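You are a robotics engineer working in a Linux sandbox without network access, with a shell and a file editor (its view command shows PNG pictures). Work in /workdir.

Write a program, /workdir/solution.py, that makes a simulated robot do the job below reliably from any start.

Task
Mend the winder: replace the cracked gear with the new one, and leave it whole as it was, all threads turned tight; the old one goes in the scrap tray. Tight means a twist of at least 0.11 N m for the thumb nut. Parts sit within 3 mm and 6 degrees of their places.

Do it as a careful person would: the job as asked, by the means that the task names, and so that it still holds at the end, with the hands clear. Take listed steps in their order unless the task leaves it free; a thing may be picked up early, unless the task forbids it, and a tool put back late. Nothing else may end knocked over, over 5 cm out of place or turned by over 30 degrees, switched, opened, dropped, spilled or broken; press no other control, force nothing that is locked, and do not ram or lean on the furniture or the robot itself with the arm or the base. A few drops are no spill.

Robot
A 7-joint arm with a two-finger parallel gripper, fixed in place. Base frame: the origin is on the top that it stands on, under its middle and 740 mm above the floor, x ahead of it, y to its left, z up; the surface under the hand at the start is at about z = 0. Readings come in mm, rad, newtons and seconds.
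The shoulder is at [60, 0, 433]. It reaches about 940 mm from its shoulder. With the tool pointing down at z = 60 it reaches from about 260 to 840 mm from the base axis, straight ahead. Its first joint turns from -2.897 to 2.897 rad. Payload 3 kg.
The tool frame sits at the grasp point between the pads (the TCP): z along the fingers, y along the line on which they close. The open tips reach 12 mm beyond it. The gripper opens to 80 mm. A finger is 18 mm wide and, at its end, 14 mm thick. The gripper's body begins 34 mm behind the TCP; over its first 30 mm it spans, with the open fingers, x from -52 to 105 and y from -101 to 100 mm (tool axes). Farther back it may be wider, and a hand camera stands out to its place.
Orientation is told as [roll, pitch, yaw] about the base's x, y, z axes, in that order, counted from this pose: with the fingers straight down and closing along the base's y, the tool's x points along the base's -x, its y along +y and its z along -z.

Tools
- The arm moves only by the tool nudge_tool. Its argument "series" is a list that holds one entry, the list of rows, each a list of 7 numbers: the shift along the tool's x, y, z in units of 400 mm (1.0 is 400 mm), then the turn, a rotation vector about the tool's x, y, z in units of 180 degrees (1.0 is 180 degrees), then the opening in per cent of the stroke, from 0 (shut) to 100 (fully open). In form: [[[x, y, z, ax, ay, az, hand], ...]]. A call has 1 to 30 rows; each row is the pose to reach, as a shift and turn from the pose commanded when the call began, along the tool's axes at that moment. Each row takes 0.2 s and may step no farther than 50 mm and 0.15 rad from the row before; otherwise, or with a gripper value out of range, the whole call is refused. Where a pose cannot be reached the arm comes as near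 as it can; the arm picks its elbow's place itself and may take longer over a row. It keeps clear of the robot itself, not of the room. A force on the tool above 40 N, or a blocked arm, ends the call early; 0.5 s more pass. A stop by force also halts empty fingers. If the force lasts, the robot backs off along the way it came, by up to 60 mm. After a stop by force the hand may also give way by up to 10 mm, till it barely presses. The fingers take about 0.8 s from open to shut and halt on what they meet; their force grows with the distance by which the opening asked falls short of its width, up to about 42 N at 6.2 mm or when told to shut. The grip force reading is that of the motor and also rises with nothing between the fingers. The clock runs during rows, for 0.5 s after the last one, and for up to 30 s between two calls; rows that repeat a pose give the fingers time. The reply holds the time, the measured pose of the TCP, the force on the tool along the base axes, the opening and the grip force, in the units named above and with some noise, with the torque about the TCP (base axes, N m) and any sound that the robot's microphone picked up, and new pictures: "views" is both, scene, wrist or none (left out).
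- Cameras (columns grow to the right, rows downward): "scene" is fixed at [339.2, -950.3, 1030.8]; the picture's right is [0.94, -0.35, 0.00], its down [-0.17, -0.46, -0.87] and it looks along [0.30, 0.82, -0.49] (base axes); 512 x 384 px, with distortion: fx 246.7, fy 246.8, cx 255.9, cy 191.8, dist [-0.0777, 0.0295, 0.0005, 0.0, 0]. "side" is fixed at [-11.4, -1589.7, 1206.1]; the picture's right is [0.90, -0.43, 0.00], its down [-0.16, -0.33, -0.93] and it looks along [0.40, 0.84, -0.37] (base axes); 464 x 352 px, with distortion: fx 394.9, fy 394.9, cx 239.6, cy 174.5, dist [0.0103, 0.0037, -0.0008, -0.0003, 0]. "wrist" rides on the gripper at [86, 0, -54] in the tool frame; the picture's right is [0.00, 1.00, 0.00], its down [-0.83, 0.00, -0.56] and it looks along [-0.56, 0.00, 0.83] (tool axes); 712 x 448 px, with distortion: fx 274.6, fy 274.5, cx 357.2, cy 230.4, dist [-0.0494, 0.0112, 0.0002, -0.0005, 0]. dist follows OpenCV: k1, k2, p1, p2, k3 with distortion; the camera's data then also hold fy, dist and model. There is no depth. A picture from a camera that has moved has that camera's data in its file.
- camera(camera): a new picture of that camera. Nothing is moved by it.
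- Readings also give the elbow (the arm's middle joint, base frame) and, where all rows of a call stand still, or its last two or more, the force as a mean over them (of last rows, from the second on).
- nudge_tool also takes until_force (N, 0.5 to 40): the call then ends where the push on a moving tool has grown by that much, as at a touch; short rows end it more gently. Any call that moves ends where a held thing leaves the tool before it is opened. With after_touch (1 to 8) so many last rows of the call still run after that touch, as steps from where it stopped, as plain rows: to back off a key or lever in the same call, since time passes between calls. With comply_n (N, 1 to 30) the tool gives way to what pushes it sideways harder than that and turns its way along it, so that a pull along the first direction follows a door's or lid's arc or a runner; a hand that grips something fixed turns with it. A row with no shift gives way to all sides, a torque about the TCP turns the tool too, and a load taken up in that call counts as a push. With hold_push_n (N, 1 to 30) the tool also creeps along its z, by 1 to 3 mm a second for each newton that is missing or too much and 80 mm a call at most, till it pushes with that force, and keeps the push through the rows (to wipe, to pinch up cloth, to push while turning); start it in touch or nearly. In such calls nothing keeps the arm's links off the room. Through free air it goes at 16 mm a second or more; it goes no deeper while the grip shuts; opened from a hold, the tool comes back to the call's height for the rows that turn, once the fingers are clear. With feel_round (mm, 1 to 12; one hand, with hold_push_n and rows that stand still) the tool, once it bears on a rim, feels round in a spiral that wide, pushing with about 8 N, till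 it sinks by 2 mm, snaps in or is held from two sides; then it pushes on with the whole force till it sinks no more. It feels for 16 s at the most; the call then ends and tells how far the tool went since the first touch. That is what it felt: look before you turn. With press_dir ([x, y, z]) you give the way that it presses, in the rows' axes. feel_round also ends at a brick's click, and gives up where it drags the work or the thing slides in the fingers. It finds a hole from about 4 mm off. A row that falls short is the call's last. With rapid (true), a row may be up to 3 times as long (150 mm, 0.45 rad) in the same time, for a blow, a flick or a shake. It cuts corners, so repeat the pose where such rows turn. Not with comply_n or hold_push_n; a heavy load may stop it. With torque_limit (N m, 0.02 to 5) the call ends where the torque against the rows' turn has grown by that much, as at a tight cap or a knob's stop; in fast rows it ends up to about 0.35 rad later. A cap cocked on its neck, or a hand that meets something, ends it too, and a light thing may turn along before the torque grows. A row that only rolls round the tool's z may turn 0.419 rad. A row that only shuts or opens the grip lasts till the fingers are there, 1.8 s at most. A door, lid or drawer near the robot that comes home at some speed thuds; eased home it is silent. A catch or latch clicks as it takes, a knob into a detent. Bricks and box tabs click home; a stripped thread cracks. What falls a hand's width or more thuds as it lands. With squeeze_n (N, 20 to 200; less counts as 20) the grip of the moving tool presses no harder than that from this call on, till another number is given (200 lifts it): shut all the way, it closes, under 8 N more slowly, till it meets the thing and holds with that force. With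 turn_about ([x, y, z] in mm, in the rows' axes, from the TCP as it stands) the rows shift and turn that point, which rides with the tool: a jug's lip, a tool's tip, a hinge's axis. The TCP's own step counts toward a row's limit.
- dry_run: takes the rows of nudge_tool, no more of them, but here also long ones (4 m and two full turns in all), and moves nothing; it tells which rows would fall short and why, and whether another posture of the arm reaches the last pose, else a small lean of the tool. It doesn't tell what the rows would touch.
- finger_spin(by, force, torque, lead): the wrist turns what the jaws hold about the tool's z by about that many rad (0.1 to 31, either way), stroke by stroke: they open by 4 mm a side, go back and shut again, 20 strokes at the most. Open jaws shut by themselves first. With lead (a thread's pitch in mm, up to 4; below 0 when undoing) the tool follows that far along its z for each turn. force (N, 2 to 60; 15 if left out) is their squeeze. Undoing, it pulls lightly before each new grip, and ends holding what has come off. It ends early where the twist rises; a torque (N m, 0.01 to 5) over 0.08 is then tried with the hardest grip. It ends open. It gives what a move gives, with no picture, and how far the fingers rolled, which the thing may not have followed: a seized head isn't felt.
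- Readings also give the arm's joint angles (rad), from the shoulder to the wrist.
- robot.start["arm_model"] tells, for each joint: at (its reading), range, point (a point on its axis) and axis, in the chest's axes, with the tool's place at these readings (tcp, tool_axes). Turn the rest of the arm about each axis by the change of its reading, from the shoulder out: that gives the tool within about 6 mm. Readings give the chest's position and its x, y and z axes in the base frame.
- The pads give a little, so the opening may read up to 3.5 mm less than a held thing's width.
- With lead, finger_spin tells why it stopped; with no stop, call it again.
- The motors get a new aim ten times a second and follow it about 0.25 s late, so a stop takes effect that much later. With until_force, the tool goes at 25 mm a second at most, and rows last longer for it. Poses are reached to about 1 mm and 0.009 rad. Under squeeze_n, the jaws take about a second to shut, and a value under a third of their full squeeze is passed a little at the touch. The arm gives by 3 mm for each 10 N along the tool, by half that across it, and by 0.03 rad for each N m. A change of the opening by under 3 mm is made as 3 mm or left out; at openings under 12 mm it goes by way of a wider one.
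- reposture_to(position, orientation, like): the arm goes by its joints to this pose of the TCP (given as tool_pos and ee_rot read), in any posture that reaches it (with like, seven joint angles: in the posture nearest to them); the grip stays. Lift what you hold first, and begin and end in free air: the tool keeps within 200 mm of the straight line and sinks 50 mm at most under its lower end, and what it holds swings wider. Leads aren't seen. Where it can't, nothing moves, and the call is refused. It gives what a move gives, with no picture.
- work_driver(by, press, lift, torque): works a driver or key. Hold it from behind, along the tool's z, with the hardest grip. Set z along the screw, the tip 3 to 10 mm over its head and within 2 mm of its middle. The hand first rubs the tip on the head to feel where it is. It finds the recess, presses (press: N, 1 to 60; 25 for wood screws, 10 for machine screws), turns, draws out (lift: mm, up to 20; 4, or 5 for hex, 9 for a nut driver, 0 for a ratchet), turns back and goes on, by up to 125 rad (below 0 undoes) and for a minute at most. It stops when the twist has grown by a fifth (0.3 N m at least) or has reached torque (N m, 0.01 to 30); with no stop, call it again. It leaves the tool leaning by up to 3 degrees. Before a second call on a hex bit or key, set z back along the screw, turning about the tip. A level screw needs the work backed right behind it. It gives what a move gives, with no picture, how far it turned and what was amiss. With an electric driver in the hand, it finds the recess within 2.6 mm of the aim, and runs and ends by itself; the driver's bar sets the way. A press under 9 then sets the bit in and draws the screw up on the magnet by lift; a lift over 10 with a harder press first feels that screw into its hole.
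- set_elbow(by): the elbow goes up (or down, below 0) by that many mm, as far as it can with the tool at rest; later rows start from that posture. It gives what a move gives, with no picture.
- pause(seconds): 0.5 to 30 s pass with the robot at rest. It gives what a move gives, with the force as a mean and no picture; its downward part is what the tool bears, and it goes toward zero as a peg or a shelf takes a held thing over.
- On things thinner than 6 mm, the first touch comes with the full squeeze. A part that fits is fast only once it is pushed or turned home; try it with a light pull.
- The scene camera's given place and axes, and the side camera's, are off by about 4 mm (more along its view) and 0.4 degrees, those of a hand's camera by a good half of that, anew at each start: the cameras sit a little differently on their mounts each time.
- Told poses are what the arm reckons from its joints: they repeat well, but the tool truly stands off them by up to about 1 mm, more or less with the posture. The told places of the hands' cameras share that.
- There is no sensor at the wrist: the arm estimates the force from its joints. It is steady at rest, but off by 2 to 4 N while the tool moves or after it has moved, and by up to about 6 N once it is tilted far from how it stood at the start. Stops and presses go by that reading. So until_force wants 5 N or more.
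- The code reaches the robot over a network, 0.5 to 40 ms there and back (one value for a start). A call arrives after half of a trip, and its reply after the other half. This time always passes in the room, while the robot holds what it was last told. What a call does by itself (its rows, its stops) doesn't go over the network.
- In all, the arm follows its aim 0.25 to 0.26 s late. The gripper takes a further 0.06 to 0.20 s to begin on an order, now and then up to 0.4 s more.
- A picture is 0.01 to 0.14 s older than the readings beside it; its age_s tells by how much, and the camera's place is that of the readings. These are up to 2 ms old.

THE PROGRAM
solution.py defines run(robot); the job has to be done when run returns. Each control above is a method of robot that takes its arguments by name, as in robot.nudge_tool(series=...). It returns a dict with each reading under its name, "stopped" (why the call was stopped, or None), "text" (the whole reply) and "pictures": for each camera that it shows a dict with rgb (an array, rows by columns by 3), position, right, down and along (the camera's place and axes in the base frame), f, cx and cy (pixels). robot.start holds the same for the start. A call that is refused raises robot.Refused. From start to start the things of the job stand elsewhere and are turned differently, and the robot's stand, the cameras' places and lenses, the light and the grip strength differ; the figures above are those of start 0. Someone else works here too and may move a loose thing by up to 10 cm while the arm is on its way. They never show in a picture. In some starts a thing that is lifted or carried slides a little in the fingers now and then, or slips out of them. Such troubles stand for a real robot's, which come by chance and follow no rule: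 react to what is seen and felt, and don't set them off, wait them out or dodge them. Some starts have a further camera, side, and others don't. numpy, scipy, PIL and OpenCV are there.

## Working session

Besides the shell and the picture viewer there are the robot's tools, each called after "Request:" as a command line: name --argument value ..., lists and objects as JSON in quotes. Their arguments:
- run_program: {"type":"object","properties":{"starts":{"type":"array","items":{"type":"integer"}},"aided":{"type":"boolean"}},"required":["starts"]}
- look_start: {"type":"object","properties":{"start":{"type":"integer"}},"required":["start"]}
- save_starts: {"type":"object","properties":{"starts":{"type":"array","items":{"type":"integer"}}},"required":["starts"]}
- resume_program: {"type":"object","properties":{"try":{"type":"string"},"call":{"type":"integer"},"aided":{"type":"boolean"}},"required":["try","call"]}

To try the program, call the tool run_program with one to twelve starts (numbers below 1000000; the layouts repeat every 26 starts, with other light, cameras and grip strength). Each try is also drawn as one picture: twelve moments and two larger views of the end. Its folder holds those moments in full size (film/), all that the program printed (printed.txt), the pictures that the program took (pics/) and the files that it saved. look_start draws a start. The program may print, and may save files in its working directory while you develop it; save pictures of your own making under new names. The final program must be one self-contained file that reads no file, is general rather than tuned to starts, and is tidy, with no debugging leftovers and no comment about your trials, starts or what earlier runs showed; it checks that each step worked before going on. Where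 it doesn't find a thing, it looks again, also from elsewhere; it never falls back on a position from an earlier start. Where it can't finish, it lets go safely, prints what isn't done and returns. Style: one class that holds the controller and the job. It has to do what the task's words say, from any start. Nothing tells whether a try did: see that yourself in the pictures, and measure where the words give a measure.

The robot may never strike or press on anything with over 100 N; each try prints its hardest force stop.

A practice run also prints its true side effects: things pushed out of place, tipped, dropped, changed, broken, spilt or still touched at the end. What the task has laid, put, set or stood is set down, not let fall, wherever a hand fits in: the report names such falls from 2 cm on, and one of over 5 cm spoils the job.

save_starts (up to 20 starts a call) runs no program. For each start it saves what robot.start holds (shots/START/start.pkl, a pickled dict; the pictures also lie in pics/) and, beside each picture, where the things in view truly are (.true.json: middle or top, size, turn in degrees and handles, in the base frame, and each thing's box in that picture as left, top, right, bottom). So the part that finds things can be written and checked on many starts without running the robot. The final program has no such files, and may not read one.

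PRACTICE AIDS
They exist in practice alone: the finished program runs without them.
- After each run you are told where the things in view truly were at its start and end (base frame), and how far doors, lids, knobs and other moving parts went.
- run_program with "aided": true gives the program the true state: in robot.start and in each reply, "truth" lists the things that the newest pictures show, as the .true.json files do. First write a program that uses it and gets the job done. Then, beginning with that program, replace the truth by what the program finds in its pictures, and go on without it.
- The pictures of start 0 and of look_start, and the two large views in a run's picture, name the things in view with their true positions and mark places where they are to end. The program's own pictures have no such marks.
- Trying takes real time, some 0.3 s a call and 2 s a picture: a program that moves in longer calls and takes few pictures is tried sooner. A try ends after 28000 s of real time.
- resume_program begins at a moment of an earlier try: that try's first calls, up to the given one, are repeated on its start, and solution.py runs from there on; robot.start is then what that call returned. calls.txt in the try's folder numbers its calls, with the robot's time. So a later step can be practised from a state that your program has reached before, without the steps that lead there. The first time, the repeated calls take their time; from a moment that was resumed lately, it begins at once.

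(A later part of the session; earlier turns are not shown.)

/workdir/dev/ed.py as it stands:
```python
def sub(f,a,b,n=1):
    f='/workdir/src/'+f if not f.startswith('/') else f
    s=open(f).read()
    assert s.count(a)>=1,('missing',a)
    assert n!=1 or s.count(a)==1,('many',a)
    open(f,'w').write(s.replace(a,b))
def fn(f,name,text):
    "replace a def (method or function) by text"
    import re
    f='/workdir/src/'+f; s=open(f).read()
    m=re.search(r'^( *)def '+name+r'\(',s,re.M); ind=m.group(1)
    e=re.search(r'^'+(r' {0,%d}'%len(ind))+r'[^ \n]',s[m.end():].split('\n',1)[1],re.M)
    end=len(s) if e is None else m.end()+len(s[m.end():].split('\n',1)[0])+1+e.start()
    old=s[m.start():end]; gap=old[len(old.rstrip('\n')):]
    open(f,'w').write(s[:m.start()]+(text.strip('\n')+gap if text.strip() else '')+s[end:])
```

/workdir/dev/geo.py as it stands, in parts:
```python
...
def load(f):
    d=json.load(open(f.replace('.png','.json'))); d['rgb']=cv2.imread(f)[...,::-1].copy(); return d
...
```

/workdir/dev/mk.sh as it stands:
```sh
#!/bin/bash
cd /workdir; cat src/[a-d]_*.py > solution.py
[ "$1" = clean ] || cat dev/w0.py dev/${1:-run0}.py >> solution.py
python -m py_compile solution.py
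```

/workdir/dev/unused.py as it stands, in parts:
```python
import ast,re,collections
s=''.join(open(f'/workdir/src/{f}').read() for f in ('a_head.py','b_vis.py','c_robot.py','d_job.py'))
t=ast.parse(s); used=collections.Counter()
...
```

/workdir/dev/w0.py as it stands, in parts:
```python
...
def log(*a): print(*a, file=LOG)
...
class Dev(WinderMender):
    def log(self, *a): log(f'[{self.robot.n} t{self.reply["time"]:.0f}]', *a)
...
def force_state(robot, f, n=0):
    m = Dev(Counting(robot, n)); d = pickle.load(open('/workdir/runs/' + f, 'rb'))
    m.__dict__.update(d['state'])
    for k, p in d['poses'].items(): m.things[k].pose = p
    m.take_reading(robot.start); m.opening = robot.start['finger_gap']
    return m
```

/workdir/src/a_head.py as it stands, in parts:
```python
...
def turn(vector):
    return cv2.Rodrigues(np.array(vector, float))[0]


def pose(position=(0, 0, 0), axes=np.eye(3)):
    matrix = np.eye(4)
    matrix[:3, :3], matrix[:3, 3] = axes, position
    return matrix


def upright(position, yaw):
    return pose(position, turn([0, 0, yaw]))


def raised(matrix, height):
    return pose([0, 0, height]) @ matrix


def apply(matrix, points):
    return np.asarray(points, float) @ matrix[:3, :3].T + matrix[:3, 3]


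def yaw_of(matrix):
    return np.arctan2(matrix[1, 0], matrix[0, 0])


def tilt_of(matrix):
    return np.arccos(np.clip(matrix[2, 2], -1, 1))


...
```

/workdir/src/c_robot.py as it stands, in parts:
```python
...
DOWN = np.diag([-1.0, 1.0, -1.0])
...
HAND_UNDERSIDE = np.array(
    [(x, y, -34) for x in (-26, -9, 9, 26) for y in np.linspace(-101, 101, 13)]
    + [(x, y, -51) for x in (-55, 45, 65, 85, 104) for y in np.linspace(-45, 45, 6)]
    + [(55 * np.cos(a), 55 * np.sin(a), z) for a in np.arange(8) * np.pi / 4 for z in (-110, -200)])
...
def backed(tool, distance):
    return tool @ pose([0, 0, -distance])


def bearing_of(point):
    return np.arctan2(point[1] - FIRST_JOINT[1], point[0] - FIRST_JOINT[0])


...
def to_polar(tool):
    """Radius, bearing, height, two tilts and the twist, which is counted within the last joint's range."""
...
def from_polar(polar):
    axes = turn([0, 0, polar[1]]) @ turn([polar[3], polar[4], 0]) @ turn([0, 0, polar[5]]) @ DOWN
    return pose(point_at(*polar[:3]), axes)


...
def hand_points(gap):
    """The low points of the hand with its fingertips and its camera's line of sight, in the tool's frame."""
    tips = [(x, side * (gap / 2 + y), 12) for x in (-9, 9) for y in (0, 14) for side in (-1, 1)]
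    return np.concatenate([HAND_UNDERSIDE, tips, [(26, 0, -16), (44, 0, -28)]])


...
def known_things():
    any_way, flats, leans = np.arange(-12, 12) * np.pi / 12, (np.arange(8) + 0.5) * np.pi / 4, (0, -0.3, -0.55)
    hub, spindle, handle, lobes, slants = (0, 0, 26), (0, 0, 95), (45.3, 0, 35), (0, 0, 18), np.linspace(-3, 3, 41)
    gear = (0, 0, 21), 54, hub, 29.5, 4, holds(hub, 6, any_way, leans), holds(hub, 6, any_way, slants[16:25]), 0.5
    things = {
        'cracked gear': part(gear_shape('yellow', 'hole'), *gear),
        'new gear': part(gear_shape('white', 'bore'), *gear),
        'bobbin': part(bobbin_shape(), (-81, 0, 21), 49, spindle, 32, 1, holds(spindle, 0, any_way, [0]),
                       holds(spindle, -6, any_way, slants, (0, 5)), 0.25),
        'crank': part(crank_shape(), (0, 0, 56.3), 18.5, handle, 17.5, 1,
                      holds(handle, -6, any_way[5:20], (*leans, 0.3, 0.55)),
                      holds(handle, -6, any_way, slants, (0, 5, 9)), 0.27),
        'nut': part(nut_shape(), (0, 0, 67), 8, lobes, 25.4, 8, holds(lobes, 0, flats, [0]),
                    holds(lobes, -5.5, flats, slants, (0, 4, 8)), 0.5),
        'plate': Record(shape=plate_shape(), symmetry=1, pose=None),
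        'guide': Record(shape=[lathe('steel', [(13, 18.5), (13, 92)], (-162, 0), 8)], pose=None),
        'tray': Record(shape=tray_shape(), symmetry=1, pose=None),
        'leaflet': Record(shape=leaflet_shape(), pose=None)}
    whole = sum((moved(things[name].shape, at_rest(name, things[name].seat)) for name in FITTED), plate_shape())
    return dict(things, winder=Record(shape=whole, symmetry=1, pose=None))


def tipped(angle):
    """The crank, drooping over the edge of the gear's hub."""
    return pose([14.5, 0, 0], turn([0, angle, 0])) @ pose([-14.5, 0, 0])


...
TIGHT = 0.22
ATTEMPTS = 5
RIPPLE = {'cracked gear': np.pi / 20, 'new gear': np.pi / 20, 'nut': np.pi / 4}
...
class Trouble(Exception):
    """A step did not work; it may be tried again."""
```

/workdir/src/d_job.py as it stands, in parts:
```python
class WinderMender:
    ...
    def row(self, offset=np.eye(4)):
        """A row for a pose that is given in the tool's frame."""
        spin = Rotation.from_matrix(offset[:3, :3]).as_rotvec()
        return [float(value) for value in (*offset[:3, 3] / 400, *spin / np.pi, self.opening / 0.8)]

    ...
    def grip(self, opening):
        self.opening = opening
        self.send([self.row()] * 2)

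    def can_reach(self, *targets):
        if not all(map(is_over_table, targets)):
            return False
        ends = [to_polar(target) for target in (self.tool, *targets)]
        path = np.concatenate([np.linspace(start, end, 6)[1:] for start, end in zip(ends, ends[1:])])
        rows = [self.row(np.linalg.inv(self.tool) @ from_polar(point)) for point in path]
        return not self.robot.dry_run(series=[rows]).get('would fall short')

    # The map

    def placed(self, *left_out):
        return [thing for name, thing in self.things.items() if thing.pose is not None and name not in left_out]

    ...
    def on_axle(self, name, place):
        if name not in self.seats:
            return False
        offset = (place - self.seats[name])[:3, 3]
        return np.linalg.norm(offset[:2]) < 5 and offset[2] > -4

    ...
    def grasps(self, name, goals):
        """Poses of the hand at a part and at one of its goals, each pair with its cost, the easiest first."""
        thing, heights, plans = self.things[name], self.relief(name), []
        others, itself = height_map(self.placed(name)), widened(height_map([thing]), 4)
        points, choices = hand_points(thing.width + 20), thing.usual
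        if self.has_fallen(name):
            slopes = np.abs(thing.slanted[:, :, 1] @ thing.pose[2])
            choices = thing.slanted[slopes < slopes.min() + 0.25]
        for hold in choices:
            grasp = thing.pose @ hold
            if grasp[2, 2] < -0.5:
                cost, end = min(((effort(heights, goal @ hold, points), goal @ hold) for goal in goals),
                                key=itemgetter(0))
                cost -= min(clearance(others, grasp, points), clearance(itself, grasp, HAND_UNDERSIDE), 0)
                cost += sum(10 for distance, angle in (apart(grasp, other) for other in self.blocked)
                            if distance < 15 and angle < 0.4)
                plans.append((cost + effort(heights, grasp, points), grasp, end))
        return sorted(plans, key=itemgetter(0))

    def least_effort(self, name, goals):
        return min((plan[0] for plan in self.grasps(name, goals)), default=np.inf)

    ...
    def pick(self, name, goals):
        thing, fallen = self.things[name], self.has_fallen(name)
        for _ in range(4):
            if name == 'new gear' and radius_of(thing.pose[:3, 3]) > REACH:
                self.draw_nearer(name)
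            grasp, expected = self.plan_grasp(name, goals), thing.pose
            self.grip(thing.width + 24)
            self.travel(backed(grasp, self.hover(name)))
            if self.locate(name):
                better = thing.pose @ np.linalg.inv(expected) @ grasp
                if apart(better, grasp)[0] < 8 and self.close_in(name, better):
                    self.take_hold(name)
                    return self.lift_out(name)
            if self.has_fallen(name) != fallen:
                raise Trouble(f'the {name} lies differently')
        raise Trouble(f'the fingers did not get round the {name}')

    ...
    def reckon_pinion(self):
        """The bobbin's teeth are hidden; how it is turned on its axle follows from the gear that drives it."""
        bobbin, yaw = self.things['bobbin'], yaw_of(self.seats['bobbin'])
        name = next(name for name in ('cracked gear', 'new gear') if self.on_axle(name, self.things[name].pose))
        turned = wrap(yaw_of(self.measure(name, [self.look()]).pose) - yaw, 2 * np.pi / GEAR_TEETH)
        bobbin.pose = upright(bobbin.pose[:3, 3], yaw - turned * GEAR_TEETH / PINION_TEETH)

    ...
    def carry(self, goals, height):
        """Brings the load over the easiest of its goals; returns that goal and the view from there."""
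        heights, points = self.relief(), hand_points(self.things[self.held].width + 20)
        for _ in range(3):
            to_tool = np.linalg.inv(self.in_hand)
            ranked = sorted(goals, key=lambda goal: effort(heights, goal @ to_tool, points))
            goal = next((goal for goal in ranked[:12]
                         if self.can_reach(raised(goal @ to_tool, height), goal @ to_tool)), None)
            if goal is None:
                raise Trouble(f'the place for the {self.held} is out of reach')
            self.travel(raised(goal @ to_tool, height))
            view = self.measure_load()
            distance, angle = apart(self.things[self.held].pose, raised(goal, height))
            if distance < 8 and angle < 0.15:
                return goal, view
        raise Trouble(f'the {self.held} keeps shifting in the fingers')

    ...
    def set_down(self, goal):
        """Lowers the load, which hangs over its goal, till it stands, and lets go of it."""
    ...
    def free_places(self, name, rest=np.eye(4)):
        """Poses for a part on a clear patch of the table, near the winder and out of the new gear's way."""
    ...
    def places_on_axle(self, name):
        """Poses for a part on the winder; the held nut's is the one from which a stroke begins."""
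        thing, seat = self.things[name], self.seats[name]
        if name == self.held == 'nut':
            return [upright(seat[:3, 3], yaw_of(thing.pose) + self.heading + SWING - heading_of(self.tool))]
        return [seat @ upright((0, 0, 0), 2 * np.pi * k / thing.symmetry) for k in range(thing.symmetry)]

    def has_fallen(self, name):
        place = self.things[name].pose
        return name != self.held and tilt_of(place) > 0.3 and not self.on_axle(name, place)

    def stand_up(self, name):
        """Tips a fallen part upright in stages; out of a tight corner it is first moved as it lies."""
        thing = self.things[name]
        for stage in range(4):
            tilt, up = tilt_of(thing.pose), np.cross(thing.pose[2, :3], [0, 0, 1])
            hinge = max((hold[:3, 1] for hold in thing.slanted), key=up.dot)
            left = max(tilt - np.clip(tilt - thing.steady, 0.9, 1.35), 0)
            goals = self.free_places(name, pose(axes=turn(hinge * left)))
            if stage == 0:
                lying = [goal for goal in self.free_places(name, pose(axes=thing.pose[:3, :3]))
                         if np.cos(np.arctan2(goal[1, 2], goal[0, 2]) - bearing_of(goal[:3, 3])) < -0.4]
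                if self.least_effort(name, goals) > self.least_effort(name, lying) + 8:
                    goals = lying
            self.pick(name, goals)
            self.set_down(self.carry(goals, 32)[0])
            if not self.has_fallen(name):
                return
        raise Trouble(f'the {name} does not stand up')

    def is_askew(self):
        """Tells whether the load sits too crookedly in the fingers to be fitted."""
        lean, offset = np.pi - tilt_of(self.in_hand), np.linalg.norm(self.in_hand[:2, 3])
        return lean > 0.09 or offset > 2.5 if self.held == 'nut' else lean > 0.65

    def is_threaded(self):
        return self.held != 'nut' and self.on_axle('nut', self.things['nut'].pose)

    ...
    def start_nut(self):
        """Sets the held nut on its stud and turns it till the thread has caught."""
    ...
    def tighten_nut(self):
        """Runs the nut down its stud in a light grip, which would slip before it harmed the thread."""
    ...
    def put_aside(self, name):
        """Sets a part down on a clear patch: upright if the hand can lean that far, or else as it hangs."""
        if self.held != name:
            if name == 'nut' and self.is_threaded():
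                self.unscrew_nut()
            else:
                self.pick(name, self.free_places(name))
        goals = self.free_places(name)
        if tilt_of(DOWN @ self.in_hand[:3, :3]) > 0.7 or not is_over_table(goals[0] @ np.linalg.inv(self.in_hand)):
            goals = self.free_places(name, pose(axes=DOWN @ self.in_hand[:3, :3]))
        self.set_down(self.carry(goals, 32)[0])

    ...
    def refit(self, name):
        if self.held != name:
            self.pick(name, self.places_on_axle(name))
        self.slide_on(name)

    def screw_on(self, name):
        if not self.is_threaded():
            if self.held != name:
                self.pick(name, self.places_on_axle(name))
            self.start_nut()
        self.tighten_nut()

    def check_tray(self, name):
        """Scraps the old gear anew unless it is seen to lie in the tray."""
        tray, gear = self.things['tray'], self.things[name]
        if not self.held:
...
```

View /workdir/dev/a.png

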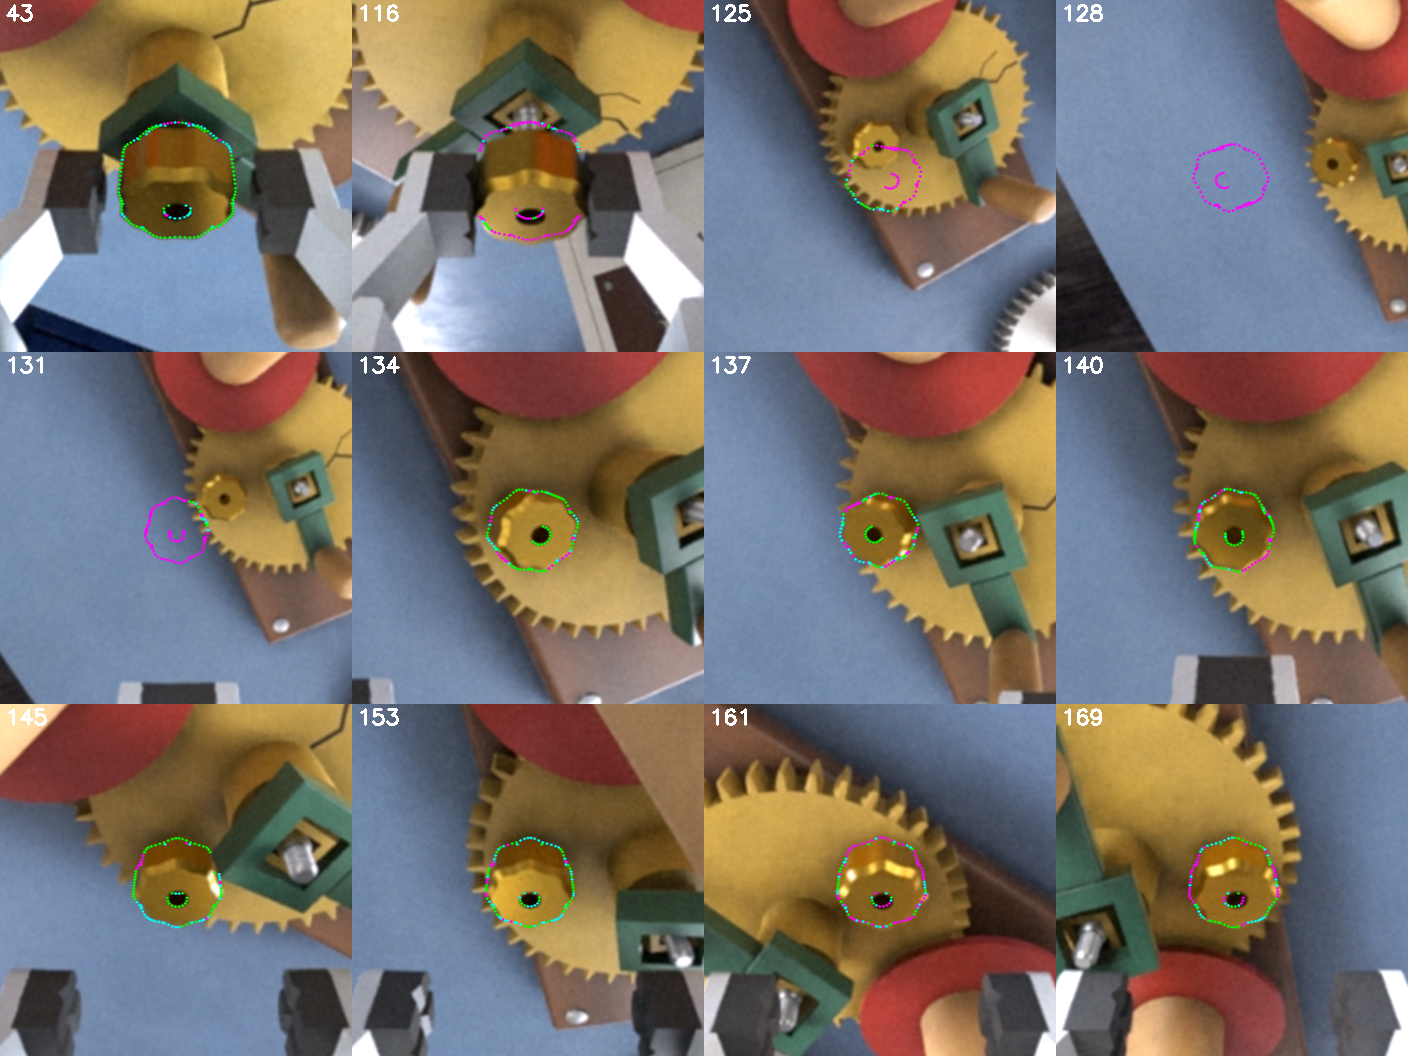

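```bash
cd /workdir; cat > dev/hem.py <<'E'
import sys; sys.path.insert(0,'/workdir/dev')
from lib import *
class M(WinderMender):
    def __init__(s,f):
        d=pickle.load(open('/workdir/runs/'+f,'rb')); s.__dict__.update(d['state']); s.things=known_things(); s.reply=dict(finger_gap=50)
        for n,p in d['poses'].items(): s.things[n].pose=p
def dense(gap):
    P=[]
    for side in (-1,1):
        for z in np.arange(12,-35,-4):
            out=np.interp(-z,(-12,13,45),(14,18,33)); half=np.interp(-z,(-12,13,45),(9,10,13))
            P+=[(x,side*(gap/2+y),z) for x in np.linspace(-half,half,5) for y in np.linspace(0,out,5)]
    P+=[(x,y,-34) for x in np.linspace(-24,24,9) for y in np.linspace(-100,100,35)]
    P+=[(x,y,-51) for x in np.linspace(-52,104,27) for y in np.linspace(-45,45,15)]
    return np.array(P)
def depth(things,pts):
    worst=0
    for t in things:
        loc=apply(np.linalg.inv(t.pose),pts)
        for b in t.shape:
            q=loc[np.linalg.norm(loc-b.middle,axis=1)<b.radius]
            if len(q): worst=max(worst,(-(q@b.planes[:,:3].T+b.planes[:,3]).max(1)).max())
    return worst
def hit(m,name,g,gap):
    D=dense(gap); pts=np.concatenate([apply(backed(g,d),D) for d in np.arange(0,50,5)])
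    return depth([t for n,t in m.things.items() if t.pose is not None and n not in (name,'leaflet','tray')],pts)
def spots():
    for r in (29,40,52):
        for a in np.arange(0,181,30):
            p=r*np.array([np.cos(np.radians(a)),-np.sin(np.radians(a))])
            if np.linalg.norm(p-[-81,0])>58 and not (abs(p[1])<20 and p[0]>0): yield 'gear',(*p,32.9)
    for a in (0,45,90,135,180): yield 'flange',(-81+35*np.cos(np.radians(a)),-35*np.sin(np.radians(a)),41.7)
    for p in ((78,0),(65,-40),(-45,-62),(0,-72),(-135,-35)): yield 'low',(*p,18.5 if abs(p[1])<50 else 0)
E
cat > /tmp/t6.py <<'E'
import sys; sys.path.insert(0,'/workdir/dev')
from hem import *
from multiprocessing import Pool
def w(a):
    kind,p=a
    m=M('053_start338/state1.pkl'); nut=m.things['nut']; seat=m.seats
    m.things['crank'].pose=upright(seat['crank'][:3,3],yaw_of(seat['crank']))@tipped(0.2)
    nut.pose=m.things['plate'].pose@upright(p,p[0]*1.7); goals=m.free_places('nut'); out=[]
    for mode in ('usual','slanted','-crank','-bobbin'):
        if mode!='usual': m.has_fallen=lambda n: True
        if mode[0]=='-': m.things[mode[1:]].pose=None
        G=m.grasps('nut',goals)
        out.append(f'{G[0][0]:5.1f} '+' '.join(f'{hit(m,"nut",g[1],49.4):3.1f}' for g in G[:2])+f' n{hit(m,"nut",G[0][1],37):3.1f}')
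    return f'{kind:6} {p[0]:5.0f} {p[1]:4.0f} | '+' | '.join(out)
if __name__=='__main__':
    with Pool(2) as P: print('\n'.join(P.map(w,list(spots()))))
E
OMP_NUM_THREADS=1 OPENBLAS_NUM_THREADS=1 python /tmp/t6.py
cat > dev/x1.py <<'E'

def run(robot):
    m = force_state(robot, '053_start338/state1.pkl', 171)
    m.things['nut'].pose = upright((569.5, 218, 32.5), np.radians(-167.9))
    m.log(to_polar(m.tool), m.reply['joint angles'])
    dry = m.robot.r.dry_run
    for _, grasp, end in m.grasps('nut', m.free_places('nut'))[:3]:
        targets = backed(grasp, 60), grasp, raised(grasp, 60), raised(end, 60), end
        ends = [to_polar(target) for target in (m.tool, *targets)]
        path = np.concatenate([np.linspace(start, end, 6)[1:] for start, end in zip(ends, ends[1:])])
        m.log(ends[1], ends[-1], dry(series=[[m.row(np.linalg.inv(m.tool) @ from_polar(point)) for point in path]])['text'][:500])
E
bash dev/mk.sh x1
```

```text
gear      15  -25 |  60.2 13.8 7.0 n13.8 |  45.6 9.0 7.4 n9.0 |   2.4 0.0 0.0 n0.0 |   1.3 0.0 0.0 n0.0
gear       0  -29 |  60.4 14.5 11.0 n14.5 |  45.8 10.8 14.1 n10.8 |  10.3 0.0 0.0 n0.0 |   3.1 0.0 0.0 n0.0
gear     -14  -25 |  60.4 14.4 14.2 n14.4 |  35.2 7.3 1.7 n7.3 |  22.0 0.9 1.8 n0.9 |   1.4 0.0 0.0 n0.0
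gear      20  -35 |  60.9 11.0 11.0 n8.4 |  24.1 0.0 0.0 n0.0 |   2.5 0.0 0.0 n0.0 |   0.8 0.0 0.0 n0.0
gear       0  -40 |  56.4 7.0 7.0 n7.0 |  16.2 0.0 0.0 n0.0 |   2.7 0.0 0.0 n0.0 |   1.0 0.0 0.0 n0.0
gear     -20  -35 |  66.4 11.0 15.0 n8.4 |  21.7 0.0 0.0 n0.0 |  11.3 0.0 0.0 n0.0 |   1.1 0.0 0.0 n0.0
gear      45  -26 |  70.1 6.7 6.7 n6.7 |  43.7 5.4 0.0 n5.4 |   0.5 0.0 0.0 n0.0 |   0.1 0.0 0.0 n0.0
gear      26  -45 |  55.1 7.0 3.3 n7.0 |   4.6 0.0 0.0 n0.0 |   1.0 0.0 0.0 n0.0 |   0.0 0.0 0.0 n0.0
gear       0  -52 |  37.0 3.8 6.7 n3.8 |   2.7 0.0 0.0 n0.0 |   2.7 0.0 0.0 n0.0 |   1.0 0.0 0.0 n0.0
gear     -26  -45 |  60.4 3.3 14.3 n2.7 |   4.2 0.0 0.0 n0.0 |   4.2 0.0 0.0 n0.0 |   1.2 0.0 0.0 n0.0
flange   -46   -0 |  75.3 14.1 12.7 n14.1 |  35.0 5.0 7.2 n5.0 |  16.1 0.0 0.5 n0.0 |   0.1 0.0 0.0 n0.0
flange   -56  -25 |  71.6 15.6 13.9 n15.6 |  58.0 14.3 15.4 n14.3 |  16.6 0.0 0.0 n0.0 |   0.0 0.0 0.0 n0.0
flange   -81  -35 | 103.4 14.5 13.1 n14.5 |  59.4 0.0 0.0 n0.0 |  59.4 0.0 0.0 n0.0 |   0.8 0.0 0.0 n0.0
flange  -106  -25 | 102.2 13.9 11.9 n13.9 |  59.8 0.0 5.0 n0.0 |  59.8 0.0 5.0 n0.0 |   0.7 0.0 0.0 n0.0
flange  -116   -0 | 102.0 14.4 14.3 n14.4 |  61.5 5.0 7.4 n5.0 |  61.5 5.0 7.4 n5.0 |   0.3 0.0 0.0 n0.0
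low       78    0 |  53.2 7.3 7.3 n7.3 |   5.3 0.0 0.0 n0.0 |   2.7 0.0 0.1 n0.0 |   2.7 0.0 0.0 n0.0
low       65  -40 |  30.3 6.6 6.2 n6.6 |   3.0 0.0 0.0 n0.0 |   1.3 0.0 0.0 n0.0 |   0.9 0.0 0.0 n0.0
low      -45  -62 | 111.8 16.4 15.8 n16.4 |  41.4 3.6 4.5 n3.6 |  41.4 3.6 4.5 n3.6 |  23.9 6.6 6.6 n6.0
low        0  -72 |  50.4 3.6 8.5 n2.1 |  33.8 2.3 2.8 n1.3 |  33.8 2.3 2.8 n1.3 |  33.8 2.3 2.8 n1.3
low     -135  -35 | 117.8 11.0 11.1 n11.0 |  91.7 2.0 2.0 n2.0 |  91.7 2.0 2.0 n2.0 |   2.8 0.0 0.0 n0.0
```

Request:
resume_program --try "053_start338" --call 171

```text
start 338: the program ran to its end; ended at 288 s after 3 calls; force stops 0; side effects: none; picture: runs/054_start338/film.png
truly, at the start (base frame, mm): new gear middle [681.0, 446.0, 22.0], turned -62.0 degrees; bobbin middle [491.0, 194.0, 77.0], turned 45.0 degrees; crank middle [563.0, 266.0, 78.0], turned 45.0 degrees; thumb nut middle [548.0, 251.0, 76.0], turned 45.0 degrees; cracked gear middle [548.0, 251.0, 43.0], turned 45.0 degrees; scrap tray top [269.0, -141.0, 4.0], turned 45.0 degrees; leaflet middle [312.0, 340.0, 133.0], turned 34.0 degrees
truly, at the end (base frame, mm): new gear middle [681.0, 446.0, 22.0], turned -62.0 degrees; bobbin middle [491.0, 194.0, 77.0], turned 45.0 degrees; crank middle [569.0, 265.0, 77.0], turned 45.0 degrees; thumb nut middle [571.0, 218.0, 42.0], turned 102.0 degrees; cracked gear middle [548.0, 251.0, 43.0], turned 45.0 degrees; scrap tray top [269.0, -141.0, 4.0], turned 45.0 degrees; leaflet middle [312.0, 340.0, 133.0], turned 34.0 degrees
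```

```bash
cd /workdir; cat $(ls -d runs/0* | tail -1)/log.txt | cut -c1-600
```

```text
[171 t287] [553.86   0.4   95.2   -0.01  -0.     3.34] [0.112, 0.675, 0.248, 2.124, -0.44, 0.387, -3.028]
[171 t287] [554.18   0.4  110.5   -0.     0.    -0.59] [529.53   0.19  18.05  -0.     0.    -0.19] would fall short: row 5, 6, 7, 8, 9, 10, 11, 12, 13, 14, 15, 16, 17, 18, 19, 20, 21, 22, 23, 24, 25 (row 5: joint 7 at its end (1 is at the shoulder); short by 1.0 mm and 1.239 rad; another posture of the arm reaches the last pose)
[171 t287] [554.18   0.4  110.5   -0.     0.     2.56] [529.53   0.19  18.05  -0.     0.    -0.19] would fall short: row 19, 20, 21, 22, 23, 24, 25 (row 19: joint 7 at its end (1 is at the shoulder); short by 9.0 mm and 2.147 rad; another posture of the arm reaches the last pose)
[171 t287] [554.18   0.4  110.5   -0.     0.     0.2 ] [529.53   0.19  18.05  -0.     0.    -0.19] would fall short: row 16, 17, 18, 19, 20, 21, 22, 23, 24, 25 (row 16: joint 7 at its end (1 is at the shoulder); short by 9.0 mm and 1.92 rad; another posture of the arm reaches the last pose)
```

```bash
cd /workdir; cp -r src /tmp/src_052; python - <<'E'
import sys; sys.path.insert(0,'dev')
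from ed import *
fn('d_job.py','can_reach','''
    def can_reach(self, *targets):
        if not all(map(is_over_table, targets)):
            return False
        ends = [to_polar(target) for target in (self.tool, *targets)]
        path = np.concatenate([np.linspace(start, end, 6)[1:] for start, end in zip(ends, ends[1:])])
        rows = np.array([self.row(np.linalg.inv(self.tool) @ from_polar(point)) for point in path])
        for before, spin in zip(rows[:, 3:6], rows[1:, 3:6]):
            if np.linalg.norm(spin - before) > 1:  # Past half a turn: keep on the same way round.
                spin *= 1 - 2 / np.linalg.norm(spin)
        return not self.robot.dry_run(series=[rows.tolist()]).get('would fall short')
''')
fn('d_job.py','has_fallen','''
    def has_fallen(self, name):
        """Tells whether a part has tipped over, or has landed on something or close to the gear's axle."""
        place = self.things[name].pose
        if name == self.held or name not in self.seats or self.on_axle(name, place):
            return False
        return tilt_of(place) > 0.3 or place[2, 3] > 9 or self.is_by_axle(name)

    def is_by_axle(self, name):
        return np.linalg.norm((self.things[name].pose - self.seats['new gear'])[:2, 3]) < 110
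''')
fn('d_job.py','stand_up','''
    def stand_up(self, name):
        """Tips a fallen part upright in stages; out of a tight corner it is first moved as it lies."""
        thing = self.things[name]
        for stage in range(4):
            tilt, up = tilt_of(thing.pose), np.cross(thing.pose[2, :3], [0, 0, 1])
            hinge = max((hold[:3, 1] for hold in thing.slanted), key=up.dot)
            left = max(tilt - np.clip(tilt - thing.steady, 0.9, 1.35), 0)
            goals = self.free_places(name, pose(axes=turn(hinge * left)))
            if stage == 0 and tilt > 0.3:
                lying = [goal for goal in self.free_places(name, pose(axes=thing.pose[:3, :3]))
                         if np.cos(np.arctan2(goal[1, 2], goal[0, 2]) - bearing_of(goal[:3, 3])) < -0.4]
                if self.least_effort(name, goals) > self.least_effort(name, lying) + 8:
                    goals = lying
            if name == 'nut' and self.is_by_axle(name) and self.is_fitted('crank'):
                if self.least_effort(name, goals) > 15:
                    self.put_aside('crank')
                    continue
            self.pick(name, goals)
            self.set_down(self.carry(goals, 32)[0])
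            if not self.has_fallen(name):
                return
        raise Trouble(f'the {name} does not stand up')
''')
fn('d_job.py','is_threaded','''
    def is_fitted(self, name):
        return self.held != name and self.on_axle(name, self.things[name].pose)
''')
sub('d_job.py',"if name == 'nut' and self.is_threaded():","if name == 'nut' and self.is_fitted(name):")
fn('d_job.py','screw_on','''
    def screw_on(self, name):
        if not self.is_fitted(name):
            if not self.is_fitted('crank'):
                self.refit('crank')
            if self.held != name:
                self.pick(name, self.places_on_axle(name))
            self.start_nut()
        self.tighten_nut()
''')
sub('d_job.py',"if self.on_axle(name, self.things[name].pose))\n        turned","if self.is_fitted(name))\n        turned")
sub('d_job.py','''        thing, fallen = self.things[name], self.has_fallen(name)
        for _ in range(4):''','''        thing, fallen = self.things[name], self.has_fallen(name)
        if self.held:
            self.put_aside(self.held)
        for _ in range(4):''')
sub('d_job.py',"self.grip(thing.width + 24)","self.grip(thing.gape)")
sub('d_job.py',"points, choices = hand_points(thing.width + 20), thing.usual","points, choices = hand_points(thing.gape - 4), thing.usual")
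sub('d_job.py',"hand_points(self.things[self.held].width + 20)","hand_points(self.things[self.held].gape - 4)")
fn('c_robot.py','part','''
def part(shape, seat, entry, grasp, width, gape, symmetry, usual, slanted, steady):
    """A part of the winder.

    seat: its place on the plate; entry: how far above that it meets its axle; grasp, width, gape: where the fingers
    close, on what width and from what opening; symmetry: how many of its yaws are as good as one another; usual,
    slanted: its holds when it stands and when it has fallen; steady: the tilt from which it rights itself.
    """
    return Record(shape=shape, seat=np.array(seat, float), entry=entry, grasp=np.array(grasp, float), width=width,
                  gape=gape, symmetry=symmetry, usual=usual, slanted=slanted, steady=steady, pose=None)
''')
sub('c_robot.py',"hub, 29.5, 4,","hub, 29.5, 54, 4,")
sub('c_robot.py',"spindle, 32, 1,","spindle, 32, 56, 1,")
sub('c_robot.py',"handle, 17.5, 1,","handle, 17.5, 42, 1,")
sub('c_robot.py',"lobes, 25.4, 8,","lobes, 25.4, 41, 8,")
sub('c_robot.py',"""    tips = [(x, side * (gap / 2 + y), 12) for x in (-9, 9) for y in (0, 14) for side in (-1, 1)]
    return np.concatenate([HAND_UNDERSIDE, tips, [(26, 0, -16), (44, 0, -28)]])""",
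"""    fingers = [(x, side * (gap / 2 + y), z) for y, z in ((0, 12), (14, 12), (0, -8), (18, -8))
               for x in (-9, 9) for side in (-1, 1)]
    return np.concatenate([HAND_UNDERSIDE, fingers, [(26, 0, -16), (44, 0, -28)]])""")
sub('c_robot.py',"with its fingertips and","with its fingers and")
sub('c_robot.py',"ATTEMPTS = 5","ATTEMPTS = 8")
E
awk 'length>120' src/*.py; grep -n "is_threaded" src/*.py
cat > /tmp/t6.py <<'E'
import sys; sys.path.insert(0,'/workdir/dev')
from hem import *
from multiprocessing import Pool
def w(a):
    kind,p=a
    m=M('053_start338/state1.pkl'); nut=m.things['nut']; seat=m.seats
    m.things['crank'].pose=upright(seat['crank'][:3,3],yaw_of(seat['crank']))@tipped(0.2)
    nut.pose=m.things['plate'].pose@upright(p,p[0]*1.7); goals=m.free_places('nut'); out=[]
    for mode in ('slanted','-crank'):
        if mode[0]=='-': m.things[mode[1:]].pose=None
        G=m.grasps('nut',goals)
        out.append(f'{G[0][0]:5.1f} lean {tilt_of(G[0][1][:3,:3]@DOWN):.2f} '+' '.join(f'{hit(m,"nut",g[1],41):3.1f}' for g in G[:5]))
    return f'{kind:6} {p[0]:5.0f} {p[1]:4.0f} {m.has_fallen("nut")} | '+' | '.join(out)
if __name__=='__main__':
    with Pool(2) as P: print('\n'.join(P.map(w,list(spots())+[('low',(20,-68,0)),('low',(-20,-70,0)),('low',(0,-85,0)),('low',(-50,-75,0))])))
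E
OMP_NUM_THREADS=1 OPENBLAS_NUM_THREADS=1 python /tmp/t6.py
```

```text
gear      15  -25 True |  44.8 lean 0.90 0.0 9.0 13.3 11.1 11.2 |   2.4 lean 0.45 0.0 0.0 0.0 0.0 0.0
gear       0  -29 True |  43.3 lean 0.45 0.0 0.0 0.0 0.0 0.0 |  16.2 lean 0.45 0.0 0.0 0.0 0.0 0.0
gear     -14  -25 True |  35.2 lean 0.60 7.3 0.0 0.9 1.8 14.0 |  24.5 lean 0.60 0.0 0.9 1.8 0.0 1.2
gear      20  -35 True |  24.1 lean 0.90 0.0 0.0 0.0 0.0 9.1 |   2.5 lean 0.45 0.0 0.0 0.0 0.0 0.0
gear       0  -40 True |   5.1 lean 0.75 0.0 0.0 0.0 0.0 0.1 |   2.7 lean 0.45 0.0 0.0 0.0 0.0 0.0
gear     -20  -35 True |  21.7 lean 0.60 0.0 0.0 0.0 1.5 0.7 |  11.3 lean 0.60 0.0 0.0 0.0 1.5 0.7
gear      45  -26 True |  22.0 lean 0.60 0.0 0.0 0.0 0.0 0.0 |   0.5 lean 0.15 0.0 0.0 0.0 0.0 0.0
gear      26  -45 True |   4.6 lean 0.60 0.0 0.0 0.0 0.0 0.0 |   1.0 lean 0.30 0.0 0.0 0.0 0.0 0.0
gear       0  -52 True |   2.7 lean 0.45 0.0 0.0 0.0 0.0 0.0 |   2.7 lean 0.45 0.0 0.0 0.0 0.0 0.0
gear     -26  -45 True |   4.2 lean 0.60 0.0 0.0 0.0 0.0 0.0 |   4.2 lean 0.60 0.0 0.0 0.0 0.0 0.0
flange   -46   -0 True |  64.6 lean 0.75 7.2 5.0 7.2 8.0 7.4 |  63.8 lean 0.45 0.0 0.5 5.0 0.4 2.9
flange   -56  -25 True |  72.0 lean 0.45 5.1 5.8 5.8 5.8 6.2 |  59.0 lean 0.75 0.0 0.0 0.0 0.0 0.0
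flange   -81  -35 True |   7.0 lean 0.90 0.0 0.0 14.0 0.0 0.0 |   7.0 lean 0.90 0.0 0.0 14.0 0.0 0.0
flange  -106  -25 True |  59.1 lean 0.60 0.0 0.0 0.0 5.0 0.0 |  59.1 lean 0.60 0.0 0.0 0.0 5.0 0.0
flange  -116   -0 True |  61.5 lean 0.30 5.0 7.4 6.5 9.8 6.8 |  61.5 lean 0.30 5.0 7.4 6.5 9.8 6.8
low       78    0 True |  46.8 lean 0.30 0.0 0.0 0.0 0.0 0.0 |   2.7 lean 0.15 0.0 0.0 0.0 0.0 0.0
low       65  -40 True |   3.0 lean 0.30 0.0 0.0 0.0 0.0 0.0 |   2.9 lean 0.15 0.0 0.0 0.0 0.0 0.4
low      -45  -62 True |  41.4 lean 0.60 3.6 3.6 2.7 2.2 3.9 |  41.4 lean 0.60 3.6 3.6 2.7 8.6 2.2
low        0  -72 True |  33.8 lean 0.45 1.4 1.0 1.8 1.4 2.0 |  33.8 lean 0.45 1.4 1.0 1.8 1.4 2.0
low     -135  -35 True |  38.5 lean 0.75 2.0 2.1 2.1 2.0 2.0 |  38.5 lean 0.75 2.0 2.1 2.1 2.0 2.0
low       20  -68 True |  33.6 lean 0.45 5.5 5.9 6.3 5.0 6.6 |  33.6 lean 0.45 5.5 5.9 6.3 5.0 6.6
low      -20  -70 True |  35.9 lean 0.30 1.9 1.5 2.3 4.4 1.0 |  35.9 lean 0.30 1.9 1.5 2.3 5.9 4.4
low        0  -85 True |  16.7 lean 0.45 0.0 0.0 0.0 0.0 0.0 |  16.7 lean 0.45 0.0 0.0 0.0 0.0 0.0
low      -50  -75 True |  27.0 lean 0.45 2.3 0.9 1.6 0.0 0.0 |  27.0 lean 0.45 2.3 0.9 1.6 0.0 0.0
```

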